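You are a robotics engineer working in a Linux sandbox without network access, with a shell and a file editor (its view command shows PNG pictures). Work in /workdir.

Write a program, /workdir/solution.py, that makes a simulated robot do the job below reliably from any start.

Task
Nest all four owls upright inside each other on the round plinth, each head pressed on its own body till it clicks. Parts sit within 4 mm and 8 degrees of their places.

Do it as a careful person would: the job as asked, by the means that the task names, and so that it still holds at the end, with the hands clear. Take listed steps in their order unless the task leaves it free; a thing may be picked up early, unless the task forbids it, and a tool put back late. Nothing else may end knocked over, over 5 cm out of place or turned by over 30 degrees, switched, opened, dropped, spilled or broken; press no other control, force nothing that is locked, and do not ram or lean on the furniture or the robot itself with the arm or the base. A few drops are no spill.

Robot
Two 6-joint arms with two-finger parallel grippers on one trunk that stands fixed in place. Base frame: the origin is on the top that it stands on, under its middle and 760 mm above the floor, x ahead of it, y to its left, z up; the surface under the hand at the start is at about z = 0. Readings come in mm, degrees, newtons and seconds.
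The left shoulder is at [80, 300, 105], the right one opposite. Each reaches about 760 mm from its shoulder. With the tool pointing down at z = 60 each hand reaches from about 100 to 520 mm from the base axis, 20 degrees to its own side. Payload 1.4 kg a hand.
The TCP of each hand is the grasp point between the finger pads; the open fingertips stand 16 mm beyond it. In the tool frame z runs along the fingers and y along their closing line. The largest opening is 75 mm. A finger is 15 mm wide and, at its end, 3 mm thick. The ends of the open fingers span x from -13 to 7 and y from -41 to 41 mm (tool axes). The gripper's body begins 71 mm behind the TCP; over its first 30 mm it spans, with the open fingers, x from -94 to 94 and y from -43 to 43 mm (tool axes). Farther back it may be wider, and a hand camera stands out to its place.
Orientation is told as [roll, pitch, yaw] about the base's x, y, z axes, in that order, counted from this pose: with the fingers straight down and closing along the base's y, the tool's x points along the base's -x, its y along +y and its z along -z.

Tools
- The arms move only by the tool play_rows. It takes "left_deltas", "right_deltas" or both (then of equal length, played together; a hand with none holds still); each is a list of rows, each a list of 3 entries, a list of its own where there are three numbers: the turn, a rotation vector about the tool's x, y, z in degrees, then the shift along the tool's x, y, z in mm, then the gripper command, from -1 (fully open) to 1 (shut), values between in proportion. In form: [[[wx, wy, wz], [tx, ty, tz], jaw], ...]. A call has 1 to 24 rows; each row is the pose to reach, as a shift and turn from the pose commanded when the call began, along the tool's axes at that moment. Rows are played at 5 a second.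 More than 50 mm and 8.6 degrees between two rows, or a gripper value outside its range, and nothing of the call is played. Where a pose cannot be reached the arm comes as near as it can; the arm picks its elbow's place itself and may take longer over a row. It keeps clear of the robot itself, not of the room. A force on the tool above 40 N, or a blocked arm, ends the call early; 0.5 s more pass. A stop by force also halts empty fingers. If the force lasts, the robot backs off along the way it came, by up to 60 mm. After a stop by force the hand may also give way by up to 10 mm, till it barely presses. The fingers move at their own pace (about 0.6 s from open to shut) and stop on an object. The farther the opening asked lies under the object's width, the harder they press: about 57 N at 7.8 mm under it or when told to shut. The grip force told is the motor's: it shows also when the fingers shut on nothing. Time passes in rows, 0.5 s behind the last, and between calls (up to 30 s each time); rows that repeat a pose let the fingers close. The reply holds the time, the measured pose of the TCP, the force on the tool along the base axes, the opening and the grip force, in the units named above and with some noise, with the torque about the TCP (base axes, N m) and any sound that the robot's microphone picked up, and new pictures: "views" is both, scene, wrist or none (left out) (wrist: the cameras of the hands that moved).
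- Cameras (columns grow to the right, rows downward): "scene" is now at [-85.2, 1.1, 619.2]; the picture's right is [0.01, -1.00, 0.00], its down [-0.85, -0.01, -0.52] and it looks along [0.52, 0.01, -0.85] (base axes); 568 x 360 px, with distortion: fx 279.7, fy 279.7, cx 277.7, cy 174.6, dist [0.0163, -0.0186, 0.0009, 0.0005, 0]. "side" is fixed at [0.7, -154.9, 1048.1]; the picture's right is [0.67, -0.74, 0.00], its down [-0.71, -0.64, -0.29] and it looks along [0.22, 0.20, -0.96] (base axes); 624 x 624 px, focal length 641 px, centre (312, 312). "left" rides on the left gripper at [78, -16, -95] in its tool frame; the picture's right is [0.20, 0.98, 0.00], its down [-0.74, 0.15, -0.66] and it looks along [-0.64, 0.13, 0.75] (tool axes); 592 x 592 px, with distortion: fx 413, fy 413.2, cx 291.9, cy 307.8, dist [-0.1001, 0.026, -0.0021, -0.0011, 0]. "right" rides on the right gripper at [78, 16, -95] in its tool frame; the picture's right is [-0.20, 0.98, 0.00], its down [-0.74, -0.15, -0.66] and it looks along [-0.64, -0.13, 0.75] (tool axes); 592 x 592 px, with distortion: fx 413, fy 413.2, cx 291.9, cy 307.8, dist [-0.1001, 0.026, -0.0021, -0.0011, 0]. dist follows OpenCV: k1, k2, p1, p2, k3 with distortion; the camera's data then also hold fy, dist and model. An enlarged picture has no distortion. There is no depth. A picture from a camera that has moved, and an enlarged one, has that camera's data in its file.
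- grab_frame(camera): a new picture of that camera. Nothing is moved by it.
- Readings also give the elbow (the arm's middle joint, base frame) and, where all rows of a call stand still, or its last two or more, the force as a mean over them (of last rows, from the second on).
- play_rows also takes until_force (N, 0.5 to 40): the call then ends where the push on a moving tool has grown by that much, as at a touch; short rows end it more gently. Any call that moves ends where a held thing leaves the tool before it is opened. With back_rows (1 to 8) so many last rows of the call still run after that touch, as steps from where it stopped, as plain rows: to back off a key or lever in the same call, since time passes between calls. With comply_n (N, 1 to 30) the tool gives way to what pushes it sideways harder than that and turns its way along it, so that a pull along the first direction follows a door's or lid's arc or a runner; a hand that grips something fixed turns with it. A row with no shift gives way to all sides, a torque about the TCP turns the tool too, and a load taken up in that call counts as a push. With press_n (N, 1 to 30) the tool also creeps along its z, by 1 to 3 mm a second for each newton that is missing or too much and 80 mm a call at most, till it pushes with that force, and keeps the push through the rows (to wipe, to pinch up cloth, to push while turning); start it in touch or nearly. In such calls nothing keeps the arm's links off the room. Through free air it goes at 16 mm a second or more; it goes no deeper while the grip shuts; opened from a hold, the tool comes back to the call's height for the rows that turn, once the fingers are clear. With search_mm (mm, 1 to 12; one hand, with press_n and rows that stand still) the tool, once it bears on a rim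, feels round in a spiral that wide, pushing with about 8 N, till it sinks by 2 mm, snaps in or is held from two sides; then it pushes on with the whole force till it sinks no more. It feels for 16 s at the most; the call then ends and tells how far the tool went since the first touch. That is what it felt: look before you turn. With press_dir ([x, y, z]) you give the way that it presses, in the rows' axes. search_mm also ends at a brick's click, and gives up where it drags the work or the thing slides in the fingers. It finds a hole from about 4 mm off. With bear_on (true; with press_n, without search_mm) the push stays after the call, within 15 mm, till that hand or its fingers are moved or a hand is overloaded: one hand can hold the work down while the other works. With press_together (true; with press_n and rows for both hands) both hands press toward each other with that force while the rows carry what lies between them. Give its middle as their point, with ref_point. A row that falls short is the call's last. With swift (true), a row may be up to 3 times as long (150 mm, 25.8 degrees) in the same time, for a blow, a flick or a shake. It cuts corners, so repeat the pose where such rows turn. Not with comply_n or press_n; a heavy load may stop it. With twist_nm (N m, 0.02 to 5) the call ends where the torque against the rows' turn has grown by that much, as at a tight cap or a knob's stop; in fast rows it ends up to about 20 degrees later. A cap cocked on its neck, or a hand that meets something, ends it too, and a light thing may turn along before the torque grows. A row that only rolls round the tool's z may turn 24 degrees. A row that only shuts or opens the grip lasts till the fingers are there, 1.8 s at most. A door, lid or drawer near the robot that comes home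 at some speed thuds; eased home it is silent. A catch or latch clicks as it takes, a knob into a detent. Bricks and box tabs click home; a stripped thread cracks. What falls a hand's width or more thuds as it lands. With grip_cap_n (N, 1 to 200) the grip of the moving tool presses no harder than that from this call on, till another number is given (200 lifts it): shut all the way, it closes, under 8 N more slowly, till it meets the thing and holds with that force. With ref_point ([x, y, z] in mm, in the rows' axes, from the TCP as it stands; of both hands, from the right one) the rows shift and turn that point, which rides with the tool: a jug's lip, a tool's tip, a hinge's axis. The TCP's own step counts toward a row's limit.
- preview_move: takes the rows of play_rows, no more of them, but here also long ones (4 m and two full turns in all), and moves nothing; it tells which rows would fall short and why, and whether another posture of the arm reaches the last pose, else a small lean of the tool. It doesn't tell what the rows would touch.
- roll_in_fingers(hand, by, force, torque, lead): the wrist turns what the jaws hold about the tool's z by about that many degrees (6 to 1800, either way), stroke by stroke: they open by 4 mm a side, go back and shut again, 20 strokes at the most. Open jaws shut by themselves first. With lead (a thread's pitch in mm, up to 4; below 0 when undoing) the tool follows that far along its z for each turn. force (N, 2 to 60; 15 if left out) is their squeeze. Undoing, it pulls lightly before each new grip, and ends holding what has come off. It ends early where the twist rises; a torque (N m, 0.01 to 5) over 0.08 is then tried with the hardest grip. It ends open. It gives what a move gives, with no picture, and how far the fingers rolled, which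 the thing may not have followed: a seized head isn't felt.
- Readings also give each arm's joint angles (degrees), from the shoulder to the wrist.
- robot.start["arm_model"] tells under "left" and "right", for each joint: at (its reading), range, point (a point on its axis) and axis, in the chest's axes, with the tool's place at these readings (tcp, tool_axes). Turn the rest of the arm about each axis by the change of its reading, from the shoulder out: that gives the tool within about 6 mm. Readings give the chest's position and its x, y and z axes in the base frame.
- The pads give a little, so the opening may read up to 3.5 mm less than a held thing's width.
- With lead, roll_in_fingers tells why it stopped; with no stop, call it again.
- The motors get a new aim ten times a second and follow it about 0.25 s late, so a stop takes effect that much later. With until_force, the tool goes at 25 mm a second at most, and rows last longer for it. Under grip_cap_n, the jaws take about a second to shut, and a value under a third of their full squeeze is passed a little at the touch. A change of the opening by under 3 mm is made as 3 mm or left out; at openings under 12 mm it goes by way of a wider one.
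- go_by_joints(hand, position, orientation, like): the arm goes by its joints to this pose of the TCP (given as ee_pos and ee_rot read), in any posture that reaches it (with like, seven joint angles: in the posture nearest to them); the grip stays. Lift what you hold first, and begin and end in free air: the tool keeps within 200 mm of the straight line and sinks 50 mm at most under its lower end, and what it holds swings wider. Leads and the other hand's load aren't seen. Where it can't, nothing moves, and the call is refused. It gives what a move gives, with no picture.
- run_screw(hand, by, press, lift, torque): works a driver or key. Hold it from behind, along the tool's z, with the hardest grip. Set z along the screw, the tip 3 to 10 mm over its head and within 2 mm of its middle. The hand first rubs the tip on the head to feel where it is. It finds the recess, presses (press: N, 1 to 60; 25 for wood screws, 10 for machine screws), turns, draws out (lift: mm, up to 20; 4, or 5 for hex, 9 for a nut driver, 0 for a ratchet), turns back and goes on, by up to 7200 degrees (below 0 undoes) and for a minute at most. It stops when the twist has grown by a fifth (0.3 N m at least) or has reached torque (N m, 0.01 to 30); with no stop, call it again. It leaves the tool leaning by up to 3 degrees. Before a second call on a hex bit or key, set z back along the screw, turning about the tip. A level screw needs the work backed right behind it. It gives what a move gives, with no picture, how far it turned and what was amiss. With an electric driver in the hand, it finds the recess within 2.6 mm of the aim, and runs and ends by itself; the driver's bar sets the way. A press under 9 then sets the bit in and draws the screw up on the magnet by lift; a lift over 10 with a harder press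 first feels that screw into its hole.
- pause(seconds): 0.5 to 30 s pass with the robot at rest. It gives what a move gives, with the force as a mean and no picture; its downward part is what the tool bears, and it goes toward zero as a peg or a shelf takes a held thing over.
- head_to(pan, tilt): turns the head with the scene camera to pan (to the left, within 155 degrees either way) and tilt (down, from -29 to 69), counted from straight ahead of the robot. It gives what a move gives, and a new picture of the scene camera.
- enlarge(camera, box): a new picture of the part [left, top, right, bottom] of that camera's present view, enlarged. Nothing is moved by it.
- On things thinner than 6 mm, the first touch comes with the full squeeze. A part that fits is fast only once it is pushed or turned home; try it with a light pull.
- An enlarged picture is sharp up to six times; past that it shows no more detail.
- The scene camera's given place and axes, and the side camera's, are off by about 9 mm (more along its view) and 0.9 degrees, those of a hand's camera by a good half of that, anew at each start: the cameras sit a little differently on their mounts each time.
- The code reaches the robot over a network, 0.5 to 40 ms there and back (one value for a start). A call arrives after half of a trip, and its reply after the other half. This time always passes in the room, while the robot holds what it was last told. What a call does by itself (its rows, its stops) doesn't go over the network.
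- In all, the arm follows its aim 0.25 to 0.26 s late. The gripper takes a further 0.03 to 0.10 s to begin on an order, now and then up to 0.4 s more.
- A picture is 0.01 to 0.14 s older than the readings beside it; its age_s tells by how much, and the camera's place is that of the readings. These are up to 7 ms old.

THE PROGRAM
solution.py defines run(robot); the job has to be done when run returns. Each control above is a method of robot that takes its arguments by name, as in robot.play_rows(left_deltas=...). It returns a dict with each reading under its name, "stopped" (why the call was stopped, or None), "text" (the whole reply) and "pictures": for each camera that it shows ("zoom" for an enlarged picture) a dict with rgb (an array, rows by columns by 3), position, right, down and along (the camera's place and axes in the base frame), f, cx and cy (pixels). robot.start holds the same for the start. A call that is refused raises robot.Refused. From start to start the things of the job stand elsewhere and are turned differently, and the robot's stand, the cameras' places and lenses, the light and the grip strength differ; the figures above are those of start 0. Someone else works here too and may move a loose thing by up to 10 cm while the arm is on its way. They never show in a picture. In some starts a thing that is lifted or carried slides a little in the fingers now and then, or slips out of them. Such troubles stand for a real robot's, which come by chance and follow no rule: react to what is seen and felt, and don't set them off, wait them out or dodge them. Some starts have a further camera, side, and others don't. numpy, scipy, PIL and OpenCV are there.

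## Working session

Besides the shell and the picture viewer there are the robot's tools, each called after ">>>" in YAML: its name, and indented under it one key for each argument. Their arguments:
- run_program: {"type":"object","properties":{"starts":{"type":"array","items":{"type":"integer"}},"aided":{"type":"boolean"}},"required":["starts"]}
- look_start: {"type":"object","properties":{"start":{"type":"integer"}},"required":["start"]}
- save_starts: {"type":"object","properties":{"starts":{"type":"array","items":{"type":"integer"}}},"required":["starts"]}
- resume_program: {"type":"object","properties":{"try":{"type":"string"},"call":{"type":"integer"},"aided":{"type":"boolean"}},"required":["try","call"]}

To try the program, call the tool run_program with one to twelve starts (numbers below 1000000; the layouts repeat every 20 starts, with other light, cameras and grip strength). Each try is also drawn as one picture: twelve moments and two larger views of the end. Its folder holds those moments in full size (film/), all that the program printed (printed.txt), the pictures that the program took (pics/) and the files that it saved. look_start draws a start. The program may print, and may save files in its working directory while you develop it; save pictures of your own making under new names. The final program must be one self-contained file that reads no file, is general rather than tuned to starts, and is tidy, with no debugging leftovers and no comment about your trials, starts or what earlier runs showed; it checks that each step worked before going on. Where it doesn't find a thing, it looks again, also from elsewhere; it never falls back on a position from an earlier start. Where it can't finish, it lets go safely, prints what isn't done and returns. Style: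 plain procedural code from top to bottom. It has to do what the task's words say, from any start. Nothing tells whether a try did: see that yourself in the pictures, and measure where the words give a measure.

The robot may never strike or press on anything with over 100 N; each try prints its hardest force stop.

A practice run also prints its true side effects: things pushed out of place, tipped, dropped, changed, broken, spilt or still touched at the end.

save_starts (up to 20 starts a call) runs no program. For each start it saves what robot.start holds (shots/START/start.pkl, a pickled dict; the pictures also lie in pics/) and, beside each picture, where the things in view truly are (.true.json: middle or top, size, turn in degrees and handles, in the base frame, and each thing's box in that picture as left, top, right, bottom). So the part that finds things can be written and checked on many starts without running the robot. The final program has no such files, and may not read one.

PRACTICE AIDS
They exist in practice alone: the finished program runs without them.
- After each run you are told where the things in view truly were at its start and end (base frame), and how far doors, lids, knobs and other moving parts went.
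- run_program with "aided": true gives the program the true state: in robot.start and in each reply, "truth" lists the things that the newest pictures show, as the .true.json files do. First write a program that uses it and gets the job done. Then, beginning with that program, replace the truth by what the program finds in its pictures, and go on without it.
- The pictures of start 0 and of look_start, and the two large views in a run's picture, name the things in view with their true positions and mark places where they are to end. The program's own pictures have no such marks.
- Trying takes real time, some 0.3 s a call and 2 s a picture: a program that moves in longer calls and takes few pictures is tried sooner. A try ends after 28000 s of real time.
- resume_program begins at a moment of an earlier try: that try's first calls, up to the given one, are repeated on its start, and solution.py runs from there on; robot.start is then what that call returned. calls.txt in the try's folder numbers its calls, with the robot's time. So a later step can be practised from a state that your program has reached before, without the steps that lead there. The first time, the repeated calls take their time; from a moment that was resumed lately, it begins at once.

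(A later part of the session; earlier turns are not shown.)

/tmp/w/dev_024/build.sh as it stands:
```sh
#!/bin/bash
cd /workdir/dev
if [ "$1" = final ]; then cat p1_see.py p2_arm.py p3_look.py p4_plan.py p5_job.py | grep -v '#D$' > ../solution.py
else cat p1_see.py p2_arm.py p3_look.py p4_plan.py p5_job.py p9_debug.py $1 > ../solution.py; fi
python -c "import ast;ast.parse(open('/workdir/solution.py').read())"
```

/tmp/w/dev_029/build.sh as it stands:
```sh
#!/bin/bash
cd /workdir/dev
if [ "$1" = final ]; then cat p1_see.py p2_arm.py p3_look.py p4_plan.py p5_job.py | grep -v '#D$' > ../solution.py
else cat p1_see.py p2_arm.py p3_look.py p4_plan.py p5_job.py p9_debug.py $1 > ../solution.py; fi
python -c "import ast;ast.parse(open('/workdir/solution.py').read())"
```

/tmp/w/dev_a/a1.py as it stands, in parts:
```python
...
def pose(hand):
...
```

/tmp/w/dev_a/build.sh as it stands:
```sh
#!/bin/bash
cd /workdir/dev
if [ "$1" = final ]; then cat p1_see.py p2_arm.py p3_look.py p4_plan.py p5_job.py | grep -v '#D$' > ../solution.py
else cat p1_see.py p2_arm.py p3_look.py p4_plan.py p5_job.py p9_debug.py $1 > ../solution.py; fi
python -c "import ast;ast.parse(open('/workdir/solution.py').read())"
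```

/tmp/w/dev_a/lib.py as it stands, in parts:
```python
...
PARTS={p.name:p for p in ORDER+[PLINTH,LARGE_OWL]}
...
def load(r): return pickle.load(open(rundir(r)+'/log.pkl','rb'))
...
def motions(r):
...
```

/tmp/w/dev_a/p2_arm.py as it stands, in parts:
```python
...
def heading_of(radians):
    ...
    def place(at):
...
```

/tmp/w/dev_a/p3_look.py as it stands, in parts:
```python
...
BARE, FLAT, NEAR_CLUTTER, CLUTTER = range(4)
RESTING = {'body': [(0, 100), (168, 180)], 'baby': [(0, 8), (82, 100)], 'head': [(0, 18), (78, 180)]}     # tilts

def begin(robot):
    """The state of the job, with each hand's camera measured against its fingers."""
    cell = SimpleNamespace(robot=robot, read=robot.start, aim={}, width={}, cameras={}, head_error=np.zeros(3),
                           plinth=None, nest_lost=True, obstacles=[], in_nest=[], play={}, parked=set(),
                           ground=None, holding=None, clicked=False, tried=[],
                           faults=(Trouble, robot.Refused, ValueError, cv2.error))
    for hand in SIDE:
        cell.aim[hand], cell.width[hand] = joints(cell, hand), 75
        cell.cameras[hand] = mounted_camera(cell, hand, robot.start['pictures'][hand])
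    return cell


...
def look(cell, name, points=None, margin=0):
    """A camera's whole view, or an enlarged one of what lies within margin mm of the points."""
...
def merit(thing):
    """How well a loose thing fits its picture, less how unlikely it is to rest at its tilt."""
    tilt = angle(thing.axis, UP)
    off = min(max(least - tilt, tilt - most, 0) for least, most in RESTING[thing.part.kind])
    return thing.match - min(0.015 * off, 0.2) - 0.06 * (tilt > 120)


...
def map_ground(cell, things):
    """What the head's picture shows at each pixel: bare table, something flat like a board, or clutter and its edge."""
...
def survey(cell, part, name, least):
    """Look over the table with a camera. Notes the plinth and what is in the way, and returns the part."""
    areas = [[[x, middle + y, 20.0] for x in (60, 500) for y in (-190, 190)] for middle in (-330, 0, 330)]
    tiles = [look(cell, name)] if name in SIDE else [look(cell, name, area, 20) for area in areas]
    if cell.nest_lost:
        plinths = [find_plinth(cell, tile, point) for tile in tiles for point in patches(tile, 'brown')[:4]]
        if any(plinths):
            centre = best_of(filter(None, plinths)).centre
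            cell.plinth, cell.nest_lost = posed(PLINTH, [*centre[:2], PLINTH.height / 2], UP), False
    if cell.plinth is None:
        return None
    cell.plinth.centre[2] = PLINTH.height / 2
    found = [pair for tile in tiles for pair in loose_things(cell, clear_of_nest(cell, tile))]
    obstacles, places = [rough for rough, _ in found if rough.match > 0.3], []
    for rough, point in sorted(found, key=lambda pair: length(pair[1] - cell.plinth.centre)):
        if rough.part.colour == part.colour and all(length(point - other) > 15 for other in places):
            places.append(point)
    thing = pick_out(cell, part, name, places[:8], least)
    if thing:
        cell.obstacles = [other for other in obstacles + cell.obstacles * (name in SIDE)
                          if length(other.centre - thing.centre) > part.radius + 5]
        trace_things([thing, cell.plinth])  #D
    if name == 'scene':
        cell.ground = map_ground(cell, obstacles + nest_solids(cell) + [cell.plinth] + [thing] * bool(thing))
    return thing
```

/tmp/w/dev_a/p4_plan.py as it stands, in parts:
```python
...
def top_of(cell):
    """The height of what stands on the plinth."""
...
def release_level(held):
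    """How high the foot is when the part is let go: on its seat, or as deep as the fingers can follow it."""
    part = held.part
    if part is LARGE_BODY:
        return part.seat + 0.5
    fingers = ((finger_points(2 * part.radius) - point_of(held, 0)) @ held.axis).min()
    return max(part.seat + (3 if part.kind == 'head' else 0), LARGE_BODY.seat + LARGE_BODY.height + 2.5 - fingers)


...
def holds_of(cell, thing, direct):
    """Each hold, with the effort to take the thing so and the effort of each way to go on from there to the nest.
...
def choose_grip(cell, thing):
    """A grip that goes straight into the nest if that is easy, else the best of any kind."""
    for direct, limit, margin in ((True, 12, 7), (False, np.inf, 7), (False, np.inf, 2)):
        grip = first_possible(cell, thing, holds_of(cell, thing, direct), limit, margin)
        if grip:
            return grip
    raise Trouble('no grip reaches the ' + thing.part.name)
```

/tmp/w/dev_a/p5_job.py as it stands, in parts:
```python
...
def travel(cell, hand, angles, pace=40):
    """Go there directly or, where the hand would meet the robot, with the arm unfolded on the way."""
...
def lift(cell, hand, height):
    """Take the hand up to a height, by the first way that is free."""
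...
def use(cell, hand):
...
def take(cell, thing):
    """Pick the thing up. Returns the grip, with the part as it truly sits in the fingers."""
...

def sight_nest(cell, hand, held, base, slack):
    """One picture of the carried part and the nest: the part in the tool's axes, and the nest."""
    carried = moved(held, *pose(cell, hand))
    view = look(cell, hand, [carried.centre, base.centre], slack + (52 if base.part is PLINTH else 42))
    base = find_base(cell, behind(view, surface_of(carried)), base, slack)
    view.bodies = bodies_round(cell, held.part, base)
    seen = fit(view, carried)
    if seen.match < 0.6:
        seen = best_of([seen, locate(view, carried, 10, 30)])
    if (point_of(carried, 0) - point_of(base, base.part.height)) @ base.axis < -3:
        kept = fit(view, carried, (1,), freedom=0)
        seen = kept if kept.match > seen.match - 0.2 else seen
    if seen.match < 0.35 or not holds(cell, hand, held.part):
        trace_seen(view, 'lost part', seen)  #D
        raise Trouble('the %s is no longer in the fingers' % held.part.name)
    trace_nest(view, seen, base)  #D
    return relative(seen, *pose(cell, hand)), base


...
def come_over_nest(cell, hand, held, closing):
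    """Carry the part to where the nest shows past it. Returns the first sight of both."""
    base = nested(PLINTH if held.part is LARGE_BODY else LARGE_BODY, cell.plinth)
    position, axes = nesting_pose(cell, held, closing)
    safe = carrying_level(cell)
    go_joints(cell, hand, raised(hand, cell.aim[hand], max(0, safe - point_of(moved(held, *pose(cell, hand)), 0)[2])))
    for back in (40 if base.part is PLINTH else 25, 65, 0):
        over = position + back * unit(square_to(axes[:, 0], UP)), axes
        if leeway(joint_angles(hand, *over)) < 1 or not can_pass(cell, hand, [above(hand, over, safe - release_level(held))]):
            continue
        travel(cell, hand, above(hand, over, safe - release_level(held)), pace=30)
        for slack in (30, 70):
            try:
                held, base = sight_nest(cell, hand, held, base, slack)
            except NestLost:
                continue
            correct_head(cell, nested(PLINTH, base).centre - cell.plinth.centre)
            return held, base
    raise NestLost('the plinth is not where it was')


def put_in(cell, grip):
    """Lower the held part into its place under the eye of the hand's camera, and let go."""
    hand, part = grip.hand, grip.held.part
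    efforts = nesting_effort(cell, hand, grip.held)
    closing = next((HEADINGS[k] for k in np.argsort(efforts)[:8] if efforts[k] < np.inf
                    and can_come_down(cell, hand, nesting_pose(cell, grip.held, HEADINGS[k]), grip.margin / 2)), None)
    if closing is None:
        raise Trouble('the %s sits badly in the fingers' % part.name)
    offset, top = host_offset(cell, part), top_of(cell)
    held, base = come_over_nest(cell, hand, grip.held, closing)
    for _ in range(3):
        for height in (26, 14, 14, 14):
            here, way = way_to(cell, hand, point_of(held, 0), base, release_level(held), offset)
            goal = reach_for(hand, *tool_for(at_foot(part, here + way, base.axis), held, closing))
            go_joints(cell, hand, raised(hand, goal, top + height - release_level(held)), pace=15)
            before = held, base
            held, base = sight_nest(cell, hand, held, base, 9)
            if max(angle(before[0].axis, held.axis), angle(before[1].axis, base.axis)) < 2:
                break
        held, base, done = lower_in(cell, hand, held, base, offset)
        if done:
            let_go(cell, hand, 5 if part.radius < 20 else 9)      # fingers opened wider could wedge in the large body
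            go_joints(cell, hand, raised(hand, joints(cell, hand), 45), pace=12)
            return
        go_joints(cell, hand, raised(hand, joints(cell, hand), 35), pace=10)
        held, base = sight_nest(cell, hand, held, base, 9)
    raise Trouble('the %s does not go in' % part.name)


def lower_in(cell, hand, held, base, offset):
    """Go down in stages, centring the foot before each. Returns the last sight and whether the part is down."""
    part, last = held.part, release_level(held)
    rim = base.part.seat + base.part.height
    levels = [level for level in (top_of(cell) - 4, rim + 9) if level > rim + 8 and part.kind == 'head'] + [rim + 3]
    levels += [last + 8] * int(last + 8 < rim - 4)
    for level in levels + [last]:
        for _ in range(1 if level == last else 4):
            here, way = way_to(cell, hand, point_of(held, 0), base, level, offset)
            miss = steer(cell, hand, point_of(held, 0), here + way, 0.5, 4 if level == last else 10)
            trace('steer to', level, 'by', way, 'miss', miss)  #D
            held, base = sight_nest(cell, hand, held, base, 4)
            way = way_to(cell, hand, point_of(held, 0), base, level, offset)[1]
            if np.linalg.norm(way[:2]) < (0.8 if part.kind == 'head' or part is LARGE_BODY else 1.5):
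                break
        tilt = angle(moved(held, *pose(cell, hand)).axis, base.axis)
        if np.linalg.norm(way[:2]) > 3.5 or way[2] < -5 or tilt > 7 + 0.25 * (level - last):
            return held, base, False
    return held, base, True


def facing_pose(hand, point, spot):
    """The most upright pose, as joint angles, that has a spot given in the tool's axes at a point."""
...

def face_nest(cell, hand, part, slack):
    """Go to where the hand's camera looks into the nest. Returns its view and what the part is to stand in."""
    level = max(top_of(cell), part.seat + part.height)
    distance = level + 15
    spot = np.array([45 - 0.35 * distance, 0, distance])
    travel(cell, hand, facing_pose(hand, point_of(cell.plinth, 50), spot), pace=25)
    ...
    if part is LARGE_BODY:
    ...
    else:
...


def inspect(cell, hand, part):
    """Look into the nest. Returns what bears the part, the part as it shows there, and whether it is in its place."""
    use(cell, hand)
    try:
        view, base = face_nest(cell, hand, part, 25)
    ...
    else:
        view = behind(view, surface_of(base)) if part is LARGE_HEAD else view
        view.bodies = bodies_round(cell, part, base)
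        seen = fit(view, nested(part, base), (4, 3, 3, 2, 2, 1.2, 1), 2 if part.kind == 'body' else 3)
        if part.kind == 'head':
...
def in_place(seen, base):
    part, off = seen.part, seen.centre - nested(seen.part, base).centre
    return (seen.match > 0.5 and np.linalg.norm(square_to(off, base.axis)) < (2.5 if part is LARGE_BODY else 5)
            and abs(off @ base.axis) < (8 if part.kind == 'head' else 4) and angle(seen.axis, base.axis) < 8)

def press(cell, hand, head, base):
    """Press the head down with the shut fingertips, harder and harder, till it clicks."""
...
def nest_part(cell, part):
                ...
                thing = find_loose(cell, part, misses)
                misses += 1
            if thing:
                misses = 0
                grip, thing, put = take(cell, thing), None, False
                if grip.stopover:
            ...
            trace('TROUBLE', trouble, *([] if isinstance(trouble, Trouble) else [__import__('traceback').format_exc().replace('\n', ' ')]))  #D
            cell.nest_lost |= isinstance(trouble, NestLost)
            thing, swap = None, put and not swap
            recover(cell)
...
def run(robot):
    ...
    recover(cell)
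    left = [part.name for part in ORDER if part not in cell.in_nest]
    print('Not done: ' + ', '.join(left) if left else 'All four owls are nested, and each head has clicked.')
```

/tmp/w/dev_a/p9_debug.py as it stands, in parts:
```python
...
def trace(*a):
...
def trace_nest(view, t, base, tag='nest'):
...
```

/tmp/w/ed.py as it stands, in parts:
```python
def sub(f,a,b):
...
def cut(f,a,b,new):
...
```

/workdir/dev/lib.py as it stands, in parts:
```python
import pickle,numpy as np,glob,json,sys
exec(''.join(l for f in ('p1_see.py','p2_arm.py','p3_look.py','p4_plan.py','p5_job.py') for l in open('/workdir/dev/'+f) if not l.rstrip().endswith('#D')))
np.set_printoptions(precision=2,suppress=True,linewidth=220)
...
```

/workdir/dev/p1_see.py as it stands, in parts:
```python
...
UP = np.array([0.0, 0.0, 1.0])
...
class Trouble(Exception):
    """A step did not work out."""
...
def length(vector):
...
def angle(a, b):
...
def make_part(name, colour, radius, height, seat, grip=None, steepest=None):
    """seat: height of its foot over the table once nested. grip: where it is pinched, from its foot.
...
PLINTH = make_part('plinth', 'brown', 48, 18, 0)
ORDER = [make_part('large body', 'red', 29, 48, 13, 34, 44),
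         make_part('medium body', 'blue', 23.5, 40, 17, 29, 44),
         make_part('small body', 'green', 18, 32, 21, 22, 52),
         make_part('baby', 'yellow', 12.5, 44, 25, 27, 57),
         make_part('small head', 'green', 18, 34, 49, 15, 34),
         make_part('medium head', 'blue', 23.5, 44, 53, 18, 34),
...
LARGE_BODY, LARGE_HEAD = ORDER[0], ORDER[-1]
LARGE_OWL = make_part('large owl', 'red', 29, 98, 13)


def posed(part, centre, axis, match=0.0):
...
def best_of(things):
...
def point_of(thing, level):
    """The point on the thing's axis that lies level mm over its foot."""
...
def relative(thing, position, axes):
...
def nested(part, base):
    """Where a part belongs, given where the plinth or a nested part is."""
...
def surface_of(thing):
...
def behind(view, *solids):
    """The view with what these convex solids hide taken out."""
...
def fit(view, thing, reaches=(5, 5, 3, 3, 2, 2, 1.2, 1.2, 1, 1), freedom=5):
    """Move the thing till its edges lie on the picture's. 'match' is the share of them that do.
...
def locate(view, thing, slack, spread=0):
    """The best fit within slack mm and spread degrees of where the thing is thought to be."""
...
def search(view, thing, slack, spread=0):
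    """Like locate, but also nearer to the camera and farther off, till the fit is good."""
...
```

```bash
cd /workdir; grep -n "=====" runs/029_start28/trace.txt; awk '$1>=60 && $1<=175' runs/029_start28/trace.txt | grep -v "preview\|spot\|lead\|thing" | cut -c1-170
```

```text
5:14 ===== large body 14.30
30:76 ===== medium body 65.90
98:222 ===== small body 169.40
125:290 ===== baby 217.80
152:357 ===== small head 264.70
205:502 ===== medium head 374.20
239:591 ===== large head 442.10
64 steer to 21 by [1.1 -0.6 0.2] miss [-0.47 -0.61 1.00]
65    nest foot 20.0 off [0.10 0.60] tilt 1.3 m 0.89 0.90 base [251.4 -80.6 12.2] [-0.03 -0.02]
69 steer to 13.50 by [-0.1 -0.6 -6.5] miss [0.44 0.42 -0.16]
70    nest foot 13.9 off [-0.34 0.04] tilt 0.5 m 0.91 0.92 base [251.1 -81.2 12.0] [-0.03 -0.02]
76    inspect seated 1 foot 13.5 off [-0.10 0.19] tilt 0.4 m 0.96 0.92 base [253.3 -79.9 8.6] [-0.04 -0.03]
76 ===== medium body 65.90
110 grip right cost 0.7 + 12.4 lean -34 q [55.0 -26.0 143.0 62.0 110.0 43.0] [22.0 -13.0 152.0 47.0 56.0 81.0] stopover [140.0 -120.0 20.0] [-0.00 0.00 1.00]
113    again medium body [155.0 -219.7 25.9] [-0.79 -0.01 0.62] m 0.84
117    follow medium body [154.9 -221.2 25.8] [-0.79 -0.01 0.62] m 0.84
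120    follow medium body [153.5 -222.1 26.0] [-0.79 -0.00 0.61] m 0.99
122 pinch miss [-0.1 -0.2 1.3]
125    follow medium body [149.9 -210.2 109.8] [-0.79 0.03 0.61] m 1.00
125 held [0.2 -0.5 12.1] [0.59 0.00 -0.81] open 45.40
135 down at [0.5 4.1 2.8] [-0.5, -0.8, 5.4]
151 grip right cost -0.4 + 0.1 lean 12 q [66.0 -13.0 133.0 48.0 91.0 6.0] [49.0 3.0 111.0 54.0 91.0 4.0]  [251.2 -80.0 59.7] [0.00 0.00 1.00]
154    again medium body [144.8 -108.7 21.4] [-0.03 -0.03 1.00] m 0.79
158    follow medium body [143.2 -109.7 20.9] [-0.03 -0.03 1.00] m 0.82
163    follow medium body [141.5 -111.6 22.3] [-0.03 -0.04 1.00] m 0.83
164 pinch miss [-0.12 -0.34 0.45]
167    follow medium body [140.6 -109.8 107.8] [-0.03 -0.03 1.00] m 0.78
167 held [2.2 -0.2 19.9] [-0.17 0.00 -0.99] open 45.80
173    nest foot 87.3 off [-18.0 -14.1] tilt 2.5 m 0.75 0.92 base [251.9 -80.4 38.2] [-0.03 -0.02]
175    nest foot 84.2 off [1.2 6.6] tilt 9.3 m 0.80 0.93 base [252.6 -80.2 39.6] [-0.04 -0.02]
```

```bash
cd /workdir; awk '$1>=176 && $1<=222' runs/029_start28/trace.txt | grep -v "preview\|spot\|lead\|thing" | cut -c1-170; cd runs/029_start28; ls v1[5-9]* v2[0-2]* | tr '\n' ' '
```

```text
177 steer to 64 by [-1.2 -6.6 -20.2] miss [0.05 -0.40 0.74]
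178    nest foot 64.4 off [-0.09 0.01] tilt 4.4 m 0.82 0.95 base [251.4 -80.2 38.9] [-0.04 -0.02]
187 steer to 48.81 by [0.1 -0.0 -15.6] miss [0.11 -0.40 0.53]
188    nest foot 48.6 off [0.55 0.29] tilt 1.9 m 0.87 0.94 base [250.2 -80.4 38.5] [-0.03 -0.02]
192 steer to 40.81 by [-0.5 -0.3 -7.8] miss [-1.1 -1.2 -1.2]
193    nest foot 42.8 off [4.4 3.5] tilt 15.2 m 0.81 0.88 base [250.4 -79.8 38.5] [0.03 0.01]
195    nest foot 71.5 off [8.0 7.7] tilt 14.7 m 0.78 0.95 base [255.9 -81.4 41.8] [-0.16 0.01]
197    nest foot 89.3 off [6.8 3.3] tilt 10.3 m 0.76 0.96 base [255.6 -80.8 41.1] [-0.16 0.01]
204 steer to 64 by [-6.9 -3.3 -25.3] miss [0.01 0.45 -0.25]
205    nest foot 66.3 off [-3.3 1.5] tilt 4.2 m 0.83 0.94 base [255.1 -82.3 40.4] [-0.16 0.01]
207 steer to 64 by [3.3 -1.5 -2.3] miss [-0.21 0.01 -0.12]
208    nest foot 63.7 off [0.52 -0.72] tilt 3.8 m 0.84 0.94 base [254.5 -81.6 40.2] [-0.16 0.01]
210 steer to 48.79 by [-0.5 0.7 -14.9] miss [0.27 0.20 -0.60]
211    nest foot 49.9 off [-1.2 0.2] tilt 1.3 m 0.84 0.95 base [253.2 -81.7 39.8] [-0.16 0.01]
215 steer to 40.79 by [1.2 -0.2 -9.1] miss [-1.1 -1.7 0.0]
216    nest foot 40.9 off [-0.2 1.3] tilt 1.0 m 0.82 0.94 base [253.0 -81.2 39.5] [-0.16 0.03]
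222    inspect seated 1 foot 17.0 off [-0.23 0.83] tilt 0.0 m 0.99 0.97 base [256.0 -81.8 39.9] [-0.16 0.01]
222    play medium body [-0.23 0.83 -0.04] 0.99
222 ===== small body 169.40
v154.jpg v158.jpg v163.jpg v167.jpg v173.jpg v175.jpg v178.jpg v188.jpg v193.jpg v195.jpg v197.jpg v205.jpg v208.jpg v211.jpg v216.jpg v222.jpg 
```

```bash
cd /workdir/runs/029_start28; python /workdir/dev/mont.py /tmp/w/m.png 4 0.6 v163.jpg v167.jpg v173.jpg v175.jpg v178.jpg v188.jpg v193.jpg v195.jpg; cd /workdir/dev; python - <<'E'
exec(open('/workdir/dev/lib.py').read())
r='029_start28'; calls,seen=load(r)
for n,tag,cam,ts in seen:
    if 163<=n<=216:
        q=n
        while isinstance(calls[q][2],str) or 'right_ee_pos' not in calls[q][2]: q-=1
        h=relative(posed(PARTS[ts[0][0]],*ts[0][1:]),*pose(SimpleNamespace(read=calls[q][2]),'right'))
        print(n,tag,h.centre,h.axis,h.match,calls[q][2]['right_opening'],calls[q][2]['right_wrist_force'])
for m in motions(r):
    if 186<=m.n<=194: print(m.n,m.a1-m.a0,m.q1-m.q0,m.rep['right_wrist_force'],m.rep['right_ee_pos'])
E
```

```text
163 follow [ 4.88 -0.12 24.82] [-0.2   0.   -0.98] 0.828107445994937 69.3 [0.0, -1.1, -0.3]
167 follow [ 2.21 -0.24 19.87] [-0.17  0.   -0.99] 0.7840157326711306 45.8 [0.0, -1.3, -2.6]
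173 nest [ 2.39 -0.3  19.77] [-0.17  0.01 -0.98] 0.7500676421058511 45.8 [-1.9, -1.6, -1.9]
175 nest [ 2.39 -0.32 19.75] [-0.17  0.01 -0.98] 0.8006655298788101 45.8 [1.2, 1.1, -0.2]
178 nest [ 2.6  -0.11 19.48] [-0.17  0.   -0.98] 0.8208581538712564 45.8 [0.1, -1.3, -0.4]
188 nest [ 2.6  -0.11 19.48] [-0.17  0.   -0.98] 0.8660059865521437 45.8 [-0.1, 0.2, 0.4]
193 nest [ 0.8  -0.37 19.7 ] [ 0.    0.02 -1.  ] 0.8099955892791623 45.8 [-0.4, -2.5, 2.6]
195 nest [ 1.53 -0.16 18.98] [-0.    0.01 -1.  ] 0.7828618941365977 45.8 [1.2, 1.3, 1.4]
197 nest [ 1.52 -0.14 19.  ] [-0.    0.01 -1.  ] 0.7600381436557186 45.8 [-1.0, -1.8, -1.1]
205 nest [ 1.48 -0.17 18.98] [-0.    0.01 -1.  ] 0.8298966915178407 45.8 [0.7, 1.0, 0.7]
208 nest [ 1.47 -0.2  18.99] [-0.    0.01 -1.  ] 0.8414822815654421 45.8 [-0.2, -0.2, -0.1]
211 nest [ 1.47 -0.2  18.99] [-0.    0.01 -1.  ] 0.837484986348022 45.8 [-0.7, -1.1, -1.2]
216 nest [ 1.47 -0.2  18.99] [-0.    0.01 -1.  ] 0.8191387246059069 45.8 [1.1, -0.8, -0.6]
186 [ 0.03  0.06  0.02  0.09  0.08 -0.01] [-0.09  0.01  0.    0.59 -0.04  0.02] [0.4, -0.2, -1.3] [246.3, -84.2, 88.2]
187 [-0.04 -0.79  0.01 -0.58  0.01  0.01] [ 0.12 -0.28 -0.   -0.42  0.06  0.  ] [-0.1, 0.2, 0.4] [247.2, -82.5, 89.6]
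189 [ 0.05  2.79  0.   -0.31  0.04  0.01] [ 0.04  1.34  0.02 -0.66  0.03 -0.04] [-0.6, -0.8, 2.1] [248.6, -80.7, 83.4]
190 [ 0.05 -0.6   0.01  0.62  0.03 -0.02] [ 0.01  0.04 -0.09  0.15 -0.    0.01] [-0.4, -1.1, 1.6] [248.4, -80.8, 83.6]
191 [ 0.03 -0.14 -0.05  0.22  0.01 -0.  ] [ 0.   -0.03  0.01  0.02  0.    0.  ] [0.2, -0.8, 1.3] [248.3, -80.9, 83.7]
192 [ 0.01  0.8  -0.01  0.03  0.    0.  ] [-0.02  0.16 -0.01  0.05 -0.02 -0.02] [-0.4, -2.5, 2.6] [248.2, -81.1, 83.0]
194 [-0.01 -8.15 -0.02 -0.77 -0.02 -0.01] [-0.15 -6.58 -0.08  0.04  0.06 -0.01] [1.2, 1.3, 1.4] [249.5, -81.0, 114.3]
```

View /tmp/w/m.png

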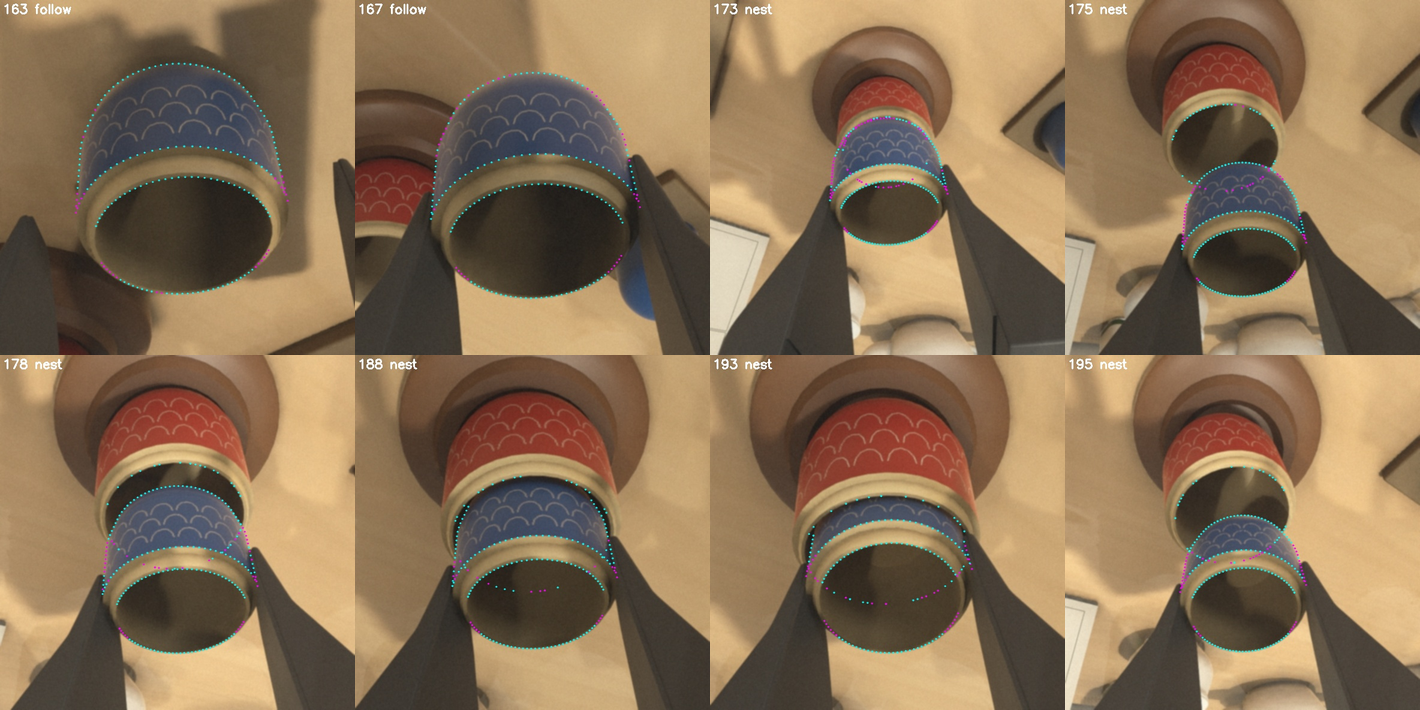

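```bash
cd /workdir/dev; python - <<'E'
exec(open('/tmp/w/ed.py').read())
sub('p1_see.py',"LARGE_OWL = make_part('large owl', 'red', 29, 98, 13)\n","LARGE_OWL = make_part('large owl', 'red', 29, 98, 13, 34, 26)\nOUTERMOST = (LARGE_BODY, LARGE_OWL)\n")
sub('p3_look.py',"RESTING = {'body': [(0, 100), (168, 180)], 'baby': [(0, 8), (82, 100)], 'head': [(0, 18), (78, 180)]}     # tilts",
"RESTING_TILTS = {'body': [(0, 100), (168, 180)], 'baby': [(0, 8), (82, 100)], 'head': [(0, 18), (78, 180)],\n                 'owl': [(0, 30)]}")
sub('p3_look.py',"RESTING[","RESTING_TILTS[")
sub('p3_look.py',"ground=None, holding=None, clicked=False, tried=[],","ground=None, holding=None, clicked=False, tried=[], askew=False, reseats=0,")
sub('p3_look.py',"""    if cell.plinth is None:
        return None
    cell.plinth.centre[2]""","""    if cell.plinth is None:
        if name == 'scene':
            cell.ground = map_ground(cell, [])
        return None
    cell.plinth.centre[2]""")
sub('p4_plan.py',"    if part is LARGE_BODY:\n        return part.seat + 0.5","    if part in OUTERMOST:\n        return part.seat + 0.5")
sub('p4_plan.py','''    """A grip that goes straight into the nest if that is easy, else the best of any kind."""
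''','''    """A grip that goes straight into the nest if that is easy or the thing holds others, else the best of any kind."""
    filled = thing.part in cell.in_nest + [LARGE_OWL]
''')
sub('p4_plan.py',"holds_of(cell, thing, direct), limit, margin)\n        if grip","holds_of(cell, thing, direct or filled), limit, margin)\n        if grip")
cut('p5_job.py',"    seen = fit(view, carried)\n    if seen.match < 0.6:","    if seen.match < 0.35 or not holds","    seen = still_held(view, carried)\n")
sub('p5_job.py',"def sight_nest(",'''def still_held(view, carried):
    """The carried part in a picture. The farther it would have slid in the fingers, the better its fit has to be."""
    def credit(seen):
        return seen.match - min(length(seen.centre - carried.centre) / 40 + angle(seen.axis, carried.axis) / 80, 0.3)

    found = [fit(view, carried, (1,), freedom=0), fit(view, carried, (1.5, 1.2, 1), freedom=3), fit(view, carried)]
    return max(found + ([locate(view, carried, 10, 30)] if best_of(found).match < 0.6 else []), key=credit)


def sight_nest(''')
sub('p5_job.py',"nested(PLINTH if held.part is LARGE_BODY else LARGE_BODY, cell.plinth)","nested(PLINTH if held.part in OUTERMOST else LARGE_BODY, cell.plinth)")
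sub('p5_job.py',"part.kind == 'head' or part is LARGE_BODY else 1.5","part.kind == 'head' or part.radius > 20 else 1.5")
sub('p5_job.py',"""        for height in (26, 14, 14, 14):
""","""        for height in (26, 14, 14, 14):
            if angle(held.axis, grip.held.axis) > 25:
                raise Trouble('the %s has turned in the fingers' % part.name)
""")
cut('p5_job.py',"def face_nest(","    if part is LARGE_BODY:\n        body = search",'''def nest_view(cell, hand, part, slack):
    """Go to where the hand's camera looks into the nest, which may hold this part by now, and return its view."""
    use(cell, hand)
    level = max(top_of(cell), part.seat + part.height)
    distance = level + 15
    spot = np.array([45 - 0.35 * distance, 0, distance])
    travel(cell, hand, facing_pose(hand, point_of(cell.plinth, 50), spot), pace=25)
    return look(cell, hand, [point_of(cell.plinth, 5), point_of(cell.plinth, level)], slack + 37)


def face_nest(cell, hand, part, slack):
    """A view into the nest, and what the part is to stand in."""
    view = nest_view(cell, hand, part, slack)
''')
sub('p5_job.py',"""in its place.\"\"\"
    use(cell, hand)
    try:""","""in its place.\"\"\"
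    try:""")
sub('p5_job.py',"""    else:
        view = behind(view, surface_of(base)) if part is LARGE_HEAD else view
""","""    else:
        cell.askew = off_seat(cell, view, base, cell.in_nest + [part])
        if cell.askew and cell.reseats < 4:
            raise Trouble('the large body stands askew')
        view = behind(view, surface_of(base)) if part is LARGE_HEAD else view
""")
sub('p5_job.py',"< (2.5 if part is LARGE_BODY else 5)","< (2.5 if part in OUTERMOST else 5)")
sub('p5_job.py',"def press(cell,",'''def off_seat(cell, view, body, parts):
    """Whether the large body, with these parts in it, clearly does not stand in the plinth's hollow."""
    plinth = search(behind(view, *(surface_of(nested(part, body)) for part in parts)), cell.plinth, 35)
    trace_nest(view, body, plinth, 'seat')  #D
    return min(body.match, plinth.match) > 0.55 and not in_place(body, plinth)


def reseat(cell, parts):
    """If the large body stands askew on the plinth, lift it with these parts in it and set it down straight."""
    cell.askew, cell.reseats = False, cell.reseats + 1
    view = nest_view(cell, 'left' if cell.plinth.centre[1] > 0 else 'right', parts[-1], 35)
    body = search(view, nested(LARGE_OWL if LARGE_HEAD in parts else LARGE_BODY, cell.plinth), 35, 30)
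    if angle(body.axis, UP) > 35 or not off_seat(cell, view, body, parts):
        return
    known, cell.in_nest = cell.in_nest, parts
    try:
        grip = take(cell, body)
        cell.in_nest, cell.play = [], {}
        put_in(cell, grip)
    finally:
        cell.in_nest = known
    lift(cell, grip.hand, 160)


def press(cell,''')
sub('p5_job.py',"""                misses += 1
            if thing:""","""                misses += 1
            if cell.askew and cell.in_nest and cell.reseats < 4:
                reseat(cell, cell.in_nest + [part] * (put and not thing))
            if thing:""")
sub('p5_job.py',"""            cell.nest_lost |= isinstance(trouble, NestLost)
""","""            if isinstance(trouble, NestLost):
                cell.nest_lost = cell.askew = True
""")
sub('p5_job.py',"""    left = [part.name for part in ORDER if part not in cell.in_nest]
""","""    left = [part.name for part in ORDER if part not in cell.in_nest] + ['seating on the plinth'] * bool(cell.askew)
""")
E
grep -n "cell.tried" p5_job.py; sed -n '/^def nest_part/,$p' p5_job.py
```

```text
111:        cell.tried.append((hand, tool[1]))
114:        cell.tried.pop()
132:    cell.tried.append((hand, tool[1]))
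566:    cell.clicked, cell.tried = False, []
579:                    cell.tried.pop()
def nest_part(cell, part):
    """Bring one part into its place, looking anew after each thing that goes wrong. Returns whether it is there."""
    thing, put, swap, misses = None, False, False, 0
    cell.clicked, cell.tried = False, []
    for _ in range(16):
        try:
            if thing is None and (cell.nest_lost or not put):
                thing = find_loose(cell, part, misses)
                misses += 1
            if cell.askew and cell.in_nest and cell.reseats < 4:
                reseat(cell, cell.in_nest + [part] * (put and not thing))
            if thing:
                misses = 0
                grip, thing, put = take(cell, thing), None, False
                if grip.stopover:
                    stop_over(cell, grip)
                    cell.tried.pop()
                    continue
                put_in(cell, grip)
                put = True
            if cell.plinth is None:
                raise NestLost('the plinth is not to be seen')
            done, thing = make_sure(cell, part, swap)
            if done:
                return True
            put = False
            print('%s: it is not in its place' % part.name)
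        except cell.faults as trouble:
            print('%s: %s' % (part.name, trouble))
            trace('TROUBLE', trouble, *([] if isinstance(trouble, Trouble) else [__import__('traceback').format_exc().replace('\n', ' ')]))  #D
            if isinstance(trouble, NestLost):
                cell.nest_lost = cell.askew = True
            thing, swap = None, put and not swap
            recover(cell)
        if misses > 2:
            break
    return False


def run(robot):
    cell = begin(robot)
    for hand in SIDE:
        try:
            check_camera(cell, hand)
        except cell.faults as trouble:
            print('while measuring the %s camera: %s' % (hand, trouble))
    for part in ORDER:
        trace('=====', part.name, cell.read['clock'])  #D
        if not nest_part(cell, part):
            break
        cell.in_nest.append(part)
    recover(cell)
    left = [part.name for part in ORDER if part not in cell.in_nest] + ['seating on the plinth'] * bool(cell.askew)
    print('Not done: ' + ', '.join(left) if left else 'All four owls are nested, and each head has clicked.')
```

```bash
cd /workdir/dev; python - <<'E'
exec(open('/tmp/w/ed.py').read())
sub('p5_job.py',"    cell.clicked, cell.tried = False, []","    cell.clicked, cell.tried, cell.reseats = False, [], 0")
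E
cat > /tmp/w/x_askew.py <<'E'


import random
plain_sure, plain_offset, plain_level = make_sure, host_offset, release_level
SPOILT = set()
def make_sure(cell, part, swap):
    global host_offset, release_level
    out = plain_sure(cell, part, swap)
    rng = random.Random(int(cell.read['clock'] * 100))
    if out[0] and part.name in ('medium body', 'baby', 'medium head', 'large head') and part.name not in SPOILT:
        SPOILT.add(part.name); parts = cell.in_nest + [part]
        view = nest_view(cell, 'left' if cell.plinth.centre[1] > 0 else 'right', part, 35)
        body = search(view, nested(LARGE_OWL if LARGE_HEAD in parts else LARGE_BODY, cell.plinth), 35, 30)
        known, cell.in_nest = cell.in_nest, parts
        offset = heading_of(np.array(rng.uniform(0, 6.28))) * rng.uniform(4, 8)
        try:
            grip = take(cell, body); cell.in_nest = []
            host_offset, release_level = (lambda c, p: offset), (lambda h: plain_level(h) + 4.5)
            put_in(cell, grip)
        finally:
            host_offset, release_level, cell.in_nest = plain_offset, plain_level, known
        lift(cell, grip.hand, 160); trace('CHAOS askew', offset)
        out = plain_sure(cell, part, swap)
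    return out
E
./build.sh /tmp/w/x_askew.py
```

```text
(no output)
```

>>> run_program:
  starts: [23,37,40,46]
  aided: true

```text
start 23: the program ran to its end; ended at 750 s after 953 calls; force stops 0; side effects: none; picture: runs/033_start23/film.png
truly, at the start (base frame, mm): large owl body middle [318.0, -263.0, 32.0], turned -21.0 degrees; medium owl body middle [221.0, -150.0, 28.0], turned -111.0 degrees; small owl body middle [325.0, -187.0, 24.0], turned 84.0 degrees; baby owl middle [130.0, -215.0, 12.0], turned -70.0 degrees; large owl head middle [187.0, 240.0, 35.0], turned -90.0 degrees; medium owl head middle [187.0, 87.0, 30.0], turned -90.0 degrees; small owl head middle [201.0, 176.0, 25.0], turned -99.0 degrees; milk jug middle [395.0, 355.0, 50.0], turned -170.0 degrees; leaflet middle [554.0, -252.0, 133.0], turned -93.0 degrees; teapot lid middle [549.0, 233.0, 129.0], turned 110.0 degrees; teapot middle [550.0, 230.0, 59.0], turned 110.0 degrees; owl body board middle [256.0, -225.0, 4.0], turned -84.0 degrees; kettle middle [457.0, 503.0, 114.0], turned 165.0 degrees; kettle lid middle [484.0, 496.0, 215.0], turned to -0.0 degrees (shut 0.0, open 82.0); kettle base middle [487.0, 495.0, 12.0], turned 165.0 degrees; owl head board middle [187.0, 165.0, 4.0], turned -90.0 degrees
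truly, at the end (base frame, mm): large owl body middle [250.0, -38.0, 38.0], turned 113.0 degrees; medium owl body middle [250.0, -38.0, 38.0], turned -23.0 degrees; small owl body middle [250.0, -38.0, 38.0], turned -142.0 degrees; baby owl middle [249.0, -39.0, 48.0], turned 19.0 degrees; large owl head middle [249.0, -40.0, 85.0], turned -152.0 degrees; medium owl head middle [249.0, -39.0, 76.0], turned -60.0 degrees; small owl head middle [249.0, -39.0, 67.0], turned -40.0 degrees; kettle lid middle [484.0, 496.0, 215.0], turned to -0.0 degrees (shut 0.0, open 82.0); water jug middle [240.0, 570.0, 105.0], turned 110.0 degrees; kettle middle [457.0, 503.0, 114.0], turned 165.0 degrees; milk jug middle [395.0, 355.0, 50.0], turned -170.0 degrees; poetry book middle [300.0, -560.0, 33.0], turned 85.0 degrees; travel book middle [300.0, -560.0, 12.0], turned 98.0 degrees; owl body board middle [256.0, -225.0, 4.0], turned -84.0 degrees; teapot lid middle [549.0, 233.0, 129.0], turned 110.0 degrees; kettle switch middle [459.0, 603.0, 38.0], turned to 0.0 degrees (shut 0.0, open 14.0)
truly, parts that move: kettle lid turns from 0 (shut) to 82 (open) degrees: -0 at the start, -0 to -0 on the way, -0 at the end; kettle switch turns from 0 (shut) to 14 (open) degrees: 0 at the start, 0 to 0 on the way, 0 at the end
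baby: the large body stands askew
medium head: the large body stands askew
All four owls are nested, and each head has clicked.

start 37: the program ran to its end; ended at 820 s after 1040 calls; force stops 0; side effects: none; picture: runs/033_start37/film.png
truly, at the start (base frame, mm): large owl body middle [311.0, -239.0, 30.0], turned 170.0 degrees; medium owl body middle [196.0, -28.0, 25.0], turned -58.0 degrees; small owl body middle [295.0, -46.0, 24.0], turned 47.0 degrees; baby owl middle [240.0, -172.0, 30.0], turned -78.0 degrees; large owl head middle [235.0, 356.0, 32.0], turned 155.0 degrees; medium owl head middle [187.0, 187.0, 30.0], turned -90.0 degrees; small owl head middle [144.0, 252.0, 23.0], turned -6.0 degrees; teapot lid middle [549.0, 333.0, 129.0], turned 110.0 degrees; teapot middle [550.0, 330.0, 59.0], turned 110.0 degrees; milk jug middle [395.0, 455.0, 50.0], turned -170.0 degrees; sugar bowl lid middle [480.0, 130.0, 76.0], turned 90.0 degrees; leaflet middle [550.0, -165.0, 133.0], turned -88.0 degrees; sugar bowl middle [480.0, 130.0, 33.0], turned 90.0 degrees; poetry book middle [300.0, -460.0, 33.0], turned 85.0 degrees; travel book middle [300.0, -460.0, 12.0], turned 98.0 degrees; owl head board middle [187.0, 265.0, 4.0], turned -90.0 degrees
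truly, at the end (base frame, mm): large owl body middle [250.0, 61.0, 37.0], turned -41.0 degrees; medium owl body middle [250.0, 61.0, 37.0], turned 9.0 degrees; small owl body middle [251.0, 61.0, 37.0], turned 132.0 degrees; baby owl middle [252.0, 61.0, 47.0], turned 126.0 degrees; large owl head middle [250.0, 61.0, 84.0], turned 80.0 degrees; medium owl head middle [250.0, 61.0, 75.0], turned -63.0 degrees; small owl head middle [251.0, 61.0, 66.0], turned 10.0 degrees; kettle lid middle [484.0, 596.0, 215.0], turned to -0.0 degrees (shut 0.0, open 82.0); poetry book middle [300.0, -460.0, 33.0], turned 85.0 degrees; milk jug middle [395.0, 455.0, 50.0], turned -170.0 degrees; travel book middle [300.0, -460.0, 12.0], turned 98.0 degrees; water jug middle [240.0, 670.0, 105.0], turned 110.0 degrees; teapot lid middle [549.0, 333.0, 129.0], turned 110.0 degrees; kettle middle [457.0, 603.0, 114.0], turned 165.0 degrees; owl head board middle [188.0, 265.0, 4.0], turned -90.0 degrees; teapot middle [550.0, 330.0, 59.0], turned 110.0 degrees
truly, parts that move: kettle lid turns from 0 (shut) to 82 (open) degrees: -0 at the start, -0 to -0 on the way, -0 at the end
baby: the baby is not where it was
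baby: no grip reaches the baby
baby: the fingers do not get round the baby
medium head: the large body stands askew
All four owls are nested, and each head has clicked.

start 40: the program ran to its end; ended at 876 s after 1056 calls; force stops 0; side effects: none; picture: runs/033_start40/film.png
truly, at the start (base frame, mm): large owl body middle [348.0, -235.0, 32.0], turned -105.0 degrees; medium owl body middle [228.0, -101.0, 28.0], turned 88.0 degrees; small owl body middle [326.0, -101.0, 24.0], turned 38.0 degrees; baby owl middle [280.0, -195.0, 30.0], turned 149.0 degrees; large owl head middle [257.0, 287.0, 34.0], turned -105.0 degrees; medium owl head middle [282.0, 110.0, 26.0], turned -64.0 degrees; small owl head middle [202.0, 154.0, 25.0], turned -10.0 degrees; milk jug middle [445.0, 405.0, 50.0], turned -170.0 degrees; owl body board middle [300.0, -185.0, 4.0], turned -90.0 degrees; teapot lid middle [599.0, 283.0, 129.0], turned 110.0 degrees; leaflet middle [585.0, -210.0, 133.0], turned -90.0 degrees; teapot middle [600.0, 280.0, 59.0], turned 110.0 degrees; owl head board middle [223.0, 213.0, 4.0], turned -83.0 degrees; poetry book middle [350.0, -510.0, 33.0], turned 85.0 degrees; travel book middle [350.0, -510.0, 12.0], turned 98.0 degrees; sugar bowl lid middle [530.0, 80.0, 76.0], turned 90.0 degrees
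truly, at the end (base frame, mm): large owl body middle [299.0, 9.0, 37.0], turned -140.0 degrees; medium owl body middle [299.0, 9.0, 37.0], turned 13.0 degrees; small owl body middle [300.0, 9.0, 37.0], turned 17.0 degrees; baby owl middle [301.0, 9.0, 47.0], turned 127.0 degrees; large owl head middle [299.0, 9.0, 84.0], turned -167.0 degrees; medium owl head middle [300.0, 9.0, 75.0], turned 174.0 degrees; small owl head middle [300.0, 9.0, 66.0], turned -164.0 degrees; kettle lid middle [534.0, 546.0, 215.0], turned to -0.0 degrees (shut 0.0, open 82.0); water jug middle [290.0, 620.0, 105.0], turned 110.0 degrees; poetry book middle [350.0, -510.0, 33.0], turned 85.0 degrees; milk jug middle [445.0, 405.0, 50.0], turned -170.0 degrees; travel book middle [350.0, -510.0, 12.0], turned 98.0 degrees; kettle middle [507.0, 553.0, 114.0], turned 165.0 degrees; owl head board middle [223.0, 213.0, 4.0], turned -83.0 degrees; teapot lid middle [599.0, 283.0, 129.0], turned 110.0 degrees; owl body board middle [300.0, -185.0, 4.0], turned -90.0 degrees
truly, parts that move: kettle lid turns from 0 (shut) to 82 (open) degrees: -0 at the start, -0 to -0 on the way, -0 at the end
large body: the right arm stopped: stopped in row 5 (right hand): the held thing left the tool; the commanded pose is now the measured one
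baby: the right arm stopped: stopped in row 5 (right hand): the held thing left the tool; the commanded pose is now the measured one
baby: the large body stands askew
small head: the small head is not where it was
medium head: the large body stands askew
medium head: the right arm stopped: stopped in row 5 (right hand): the held thing left the tool; the commanded pose is now the measured one
medium head: the large body stands askew
large head: the left arm stopped: stopped in row 9 (left hand): the held thing left the tool; the commanded pose is now the measured one
large head: the left arm stopped: out of reach
large head: it is not in its place
All four owls are nested, and each head has clicked.

start 46: the program ran to its end; ended at 697 s after 893 calls; force stops 0; side effects: none; picture: runs/033_start46/film.png
truly, at the start (base frame, mm): large owl body middle [380.0, -316.0, 32.0], turned 24.0 degrees; medium owl body middle [246.0, -203.0, 28.0], turned 146.0 degrees; small owl body middle [308.0, -126.0, 19.0], turned -17.0 degrees; baby owl middle [264.0, -319.0, 30.0], turned -134.0 degrees; large owl head middle [276.0, 255.0, 33.0], turned 159.0 degrees; medium owl head middle [250.0, 49.0, 28.0], turned -148.0 degrees; small owl head middle [231.0, 159.0, 25.0], turned -91.0 degrees; milk jug middle [445.0, 355.0, 50.0], turned -170.0 degrees; owl body board middle [309.0, -236.0, 4.0], turned -92.0 degrees; leaflet middle [585.0, -265.0, 133.0], turned -88.0 degrees; teapot lid middle [599.0, 233.0, 129.0], turned 110.0 degrees; teapot middle [600.0, 230.0, 59.0], turned 110.0 degrees; kettle middle [507.0, 503.0, 114.0], turned 165.0 degrees; owl head board middle [231.0, 165.0, 4.0], turned -91.0 degrees; kettle lid middle [534.0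, 496.0, 215.0], turned to -0.0 degrees (shut 0.0, open 82.0); kettle base middle [537.0, 495.0, 12.0], turned 165.0 degrees
truly, at the end (base frame, mm): large owl body middle [301.0, -39.0, 38.0], turned 104.0 degrees; medium owl body middle [301.0, -38.0, 38.0], turned -153.0 degrees; small owl body middle [301.0, -38.0, 38.0], turned 2.0 degrees; baby owl middle [301.0, -39.0, 48.0], turned -23.0 degrees; large owl head middle [300.0, -40.0, 85.0], turned 115.0 degrees; medium owl head middle [300.0, -39.0, 76.0], turned -116.0 degrees; small owl head middle [301.0, -39.0, 67.0], turned -94.0 degrees; water jug middle [290.0, 570.0, 105.0], turned 110.0 degrees; kettle lid middle [534.0, 496.0, 215.0], turned to -0.0 degrees (shut 0.0, open 82.0); poetry book middle [350.0, -560.0, 33.0], turned 85.0 degrees; milk jug middle [445.0, 355.0, 50.0], turned -170.0 degrees; kettle middle [507.0, 503.0, 114.0], turned 165.0 degrees; travel book middle [350.0, -560.0, 12.0], turned 98.0 degrees; owl body board middle [309.0, -236.0, 4.0], turned -92.0 degrees; kettle switch middle [509.0, 603.0, 38.0], turned to 0.0 degrees (shut 0.0, open 14.0); leaflet middle [585.0, -265.0, 133.0], turned -88.0 degrees
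truly, parts that move: kettle lid turns from 0 (shut) to 82 (open) degrees: -0 at the start, -0 to -0 on the way, -0 at the end; kettle switch turns from 0 (shut) to 14 (open) degrees: 0 at the start, 0 to 0 on the way, 0 at the end
medium body: the large body stands askew
baby: the large body stands askew
baby: it is not in its place
baby: no grip reaches the baby
All four owls are nested, and each head has clicked.
```

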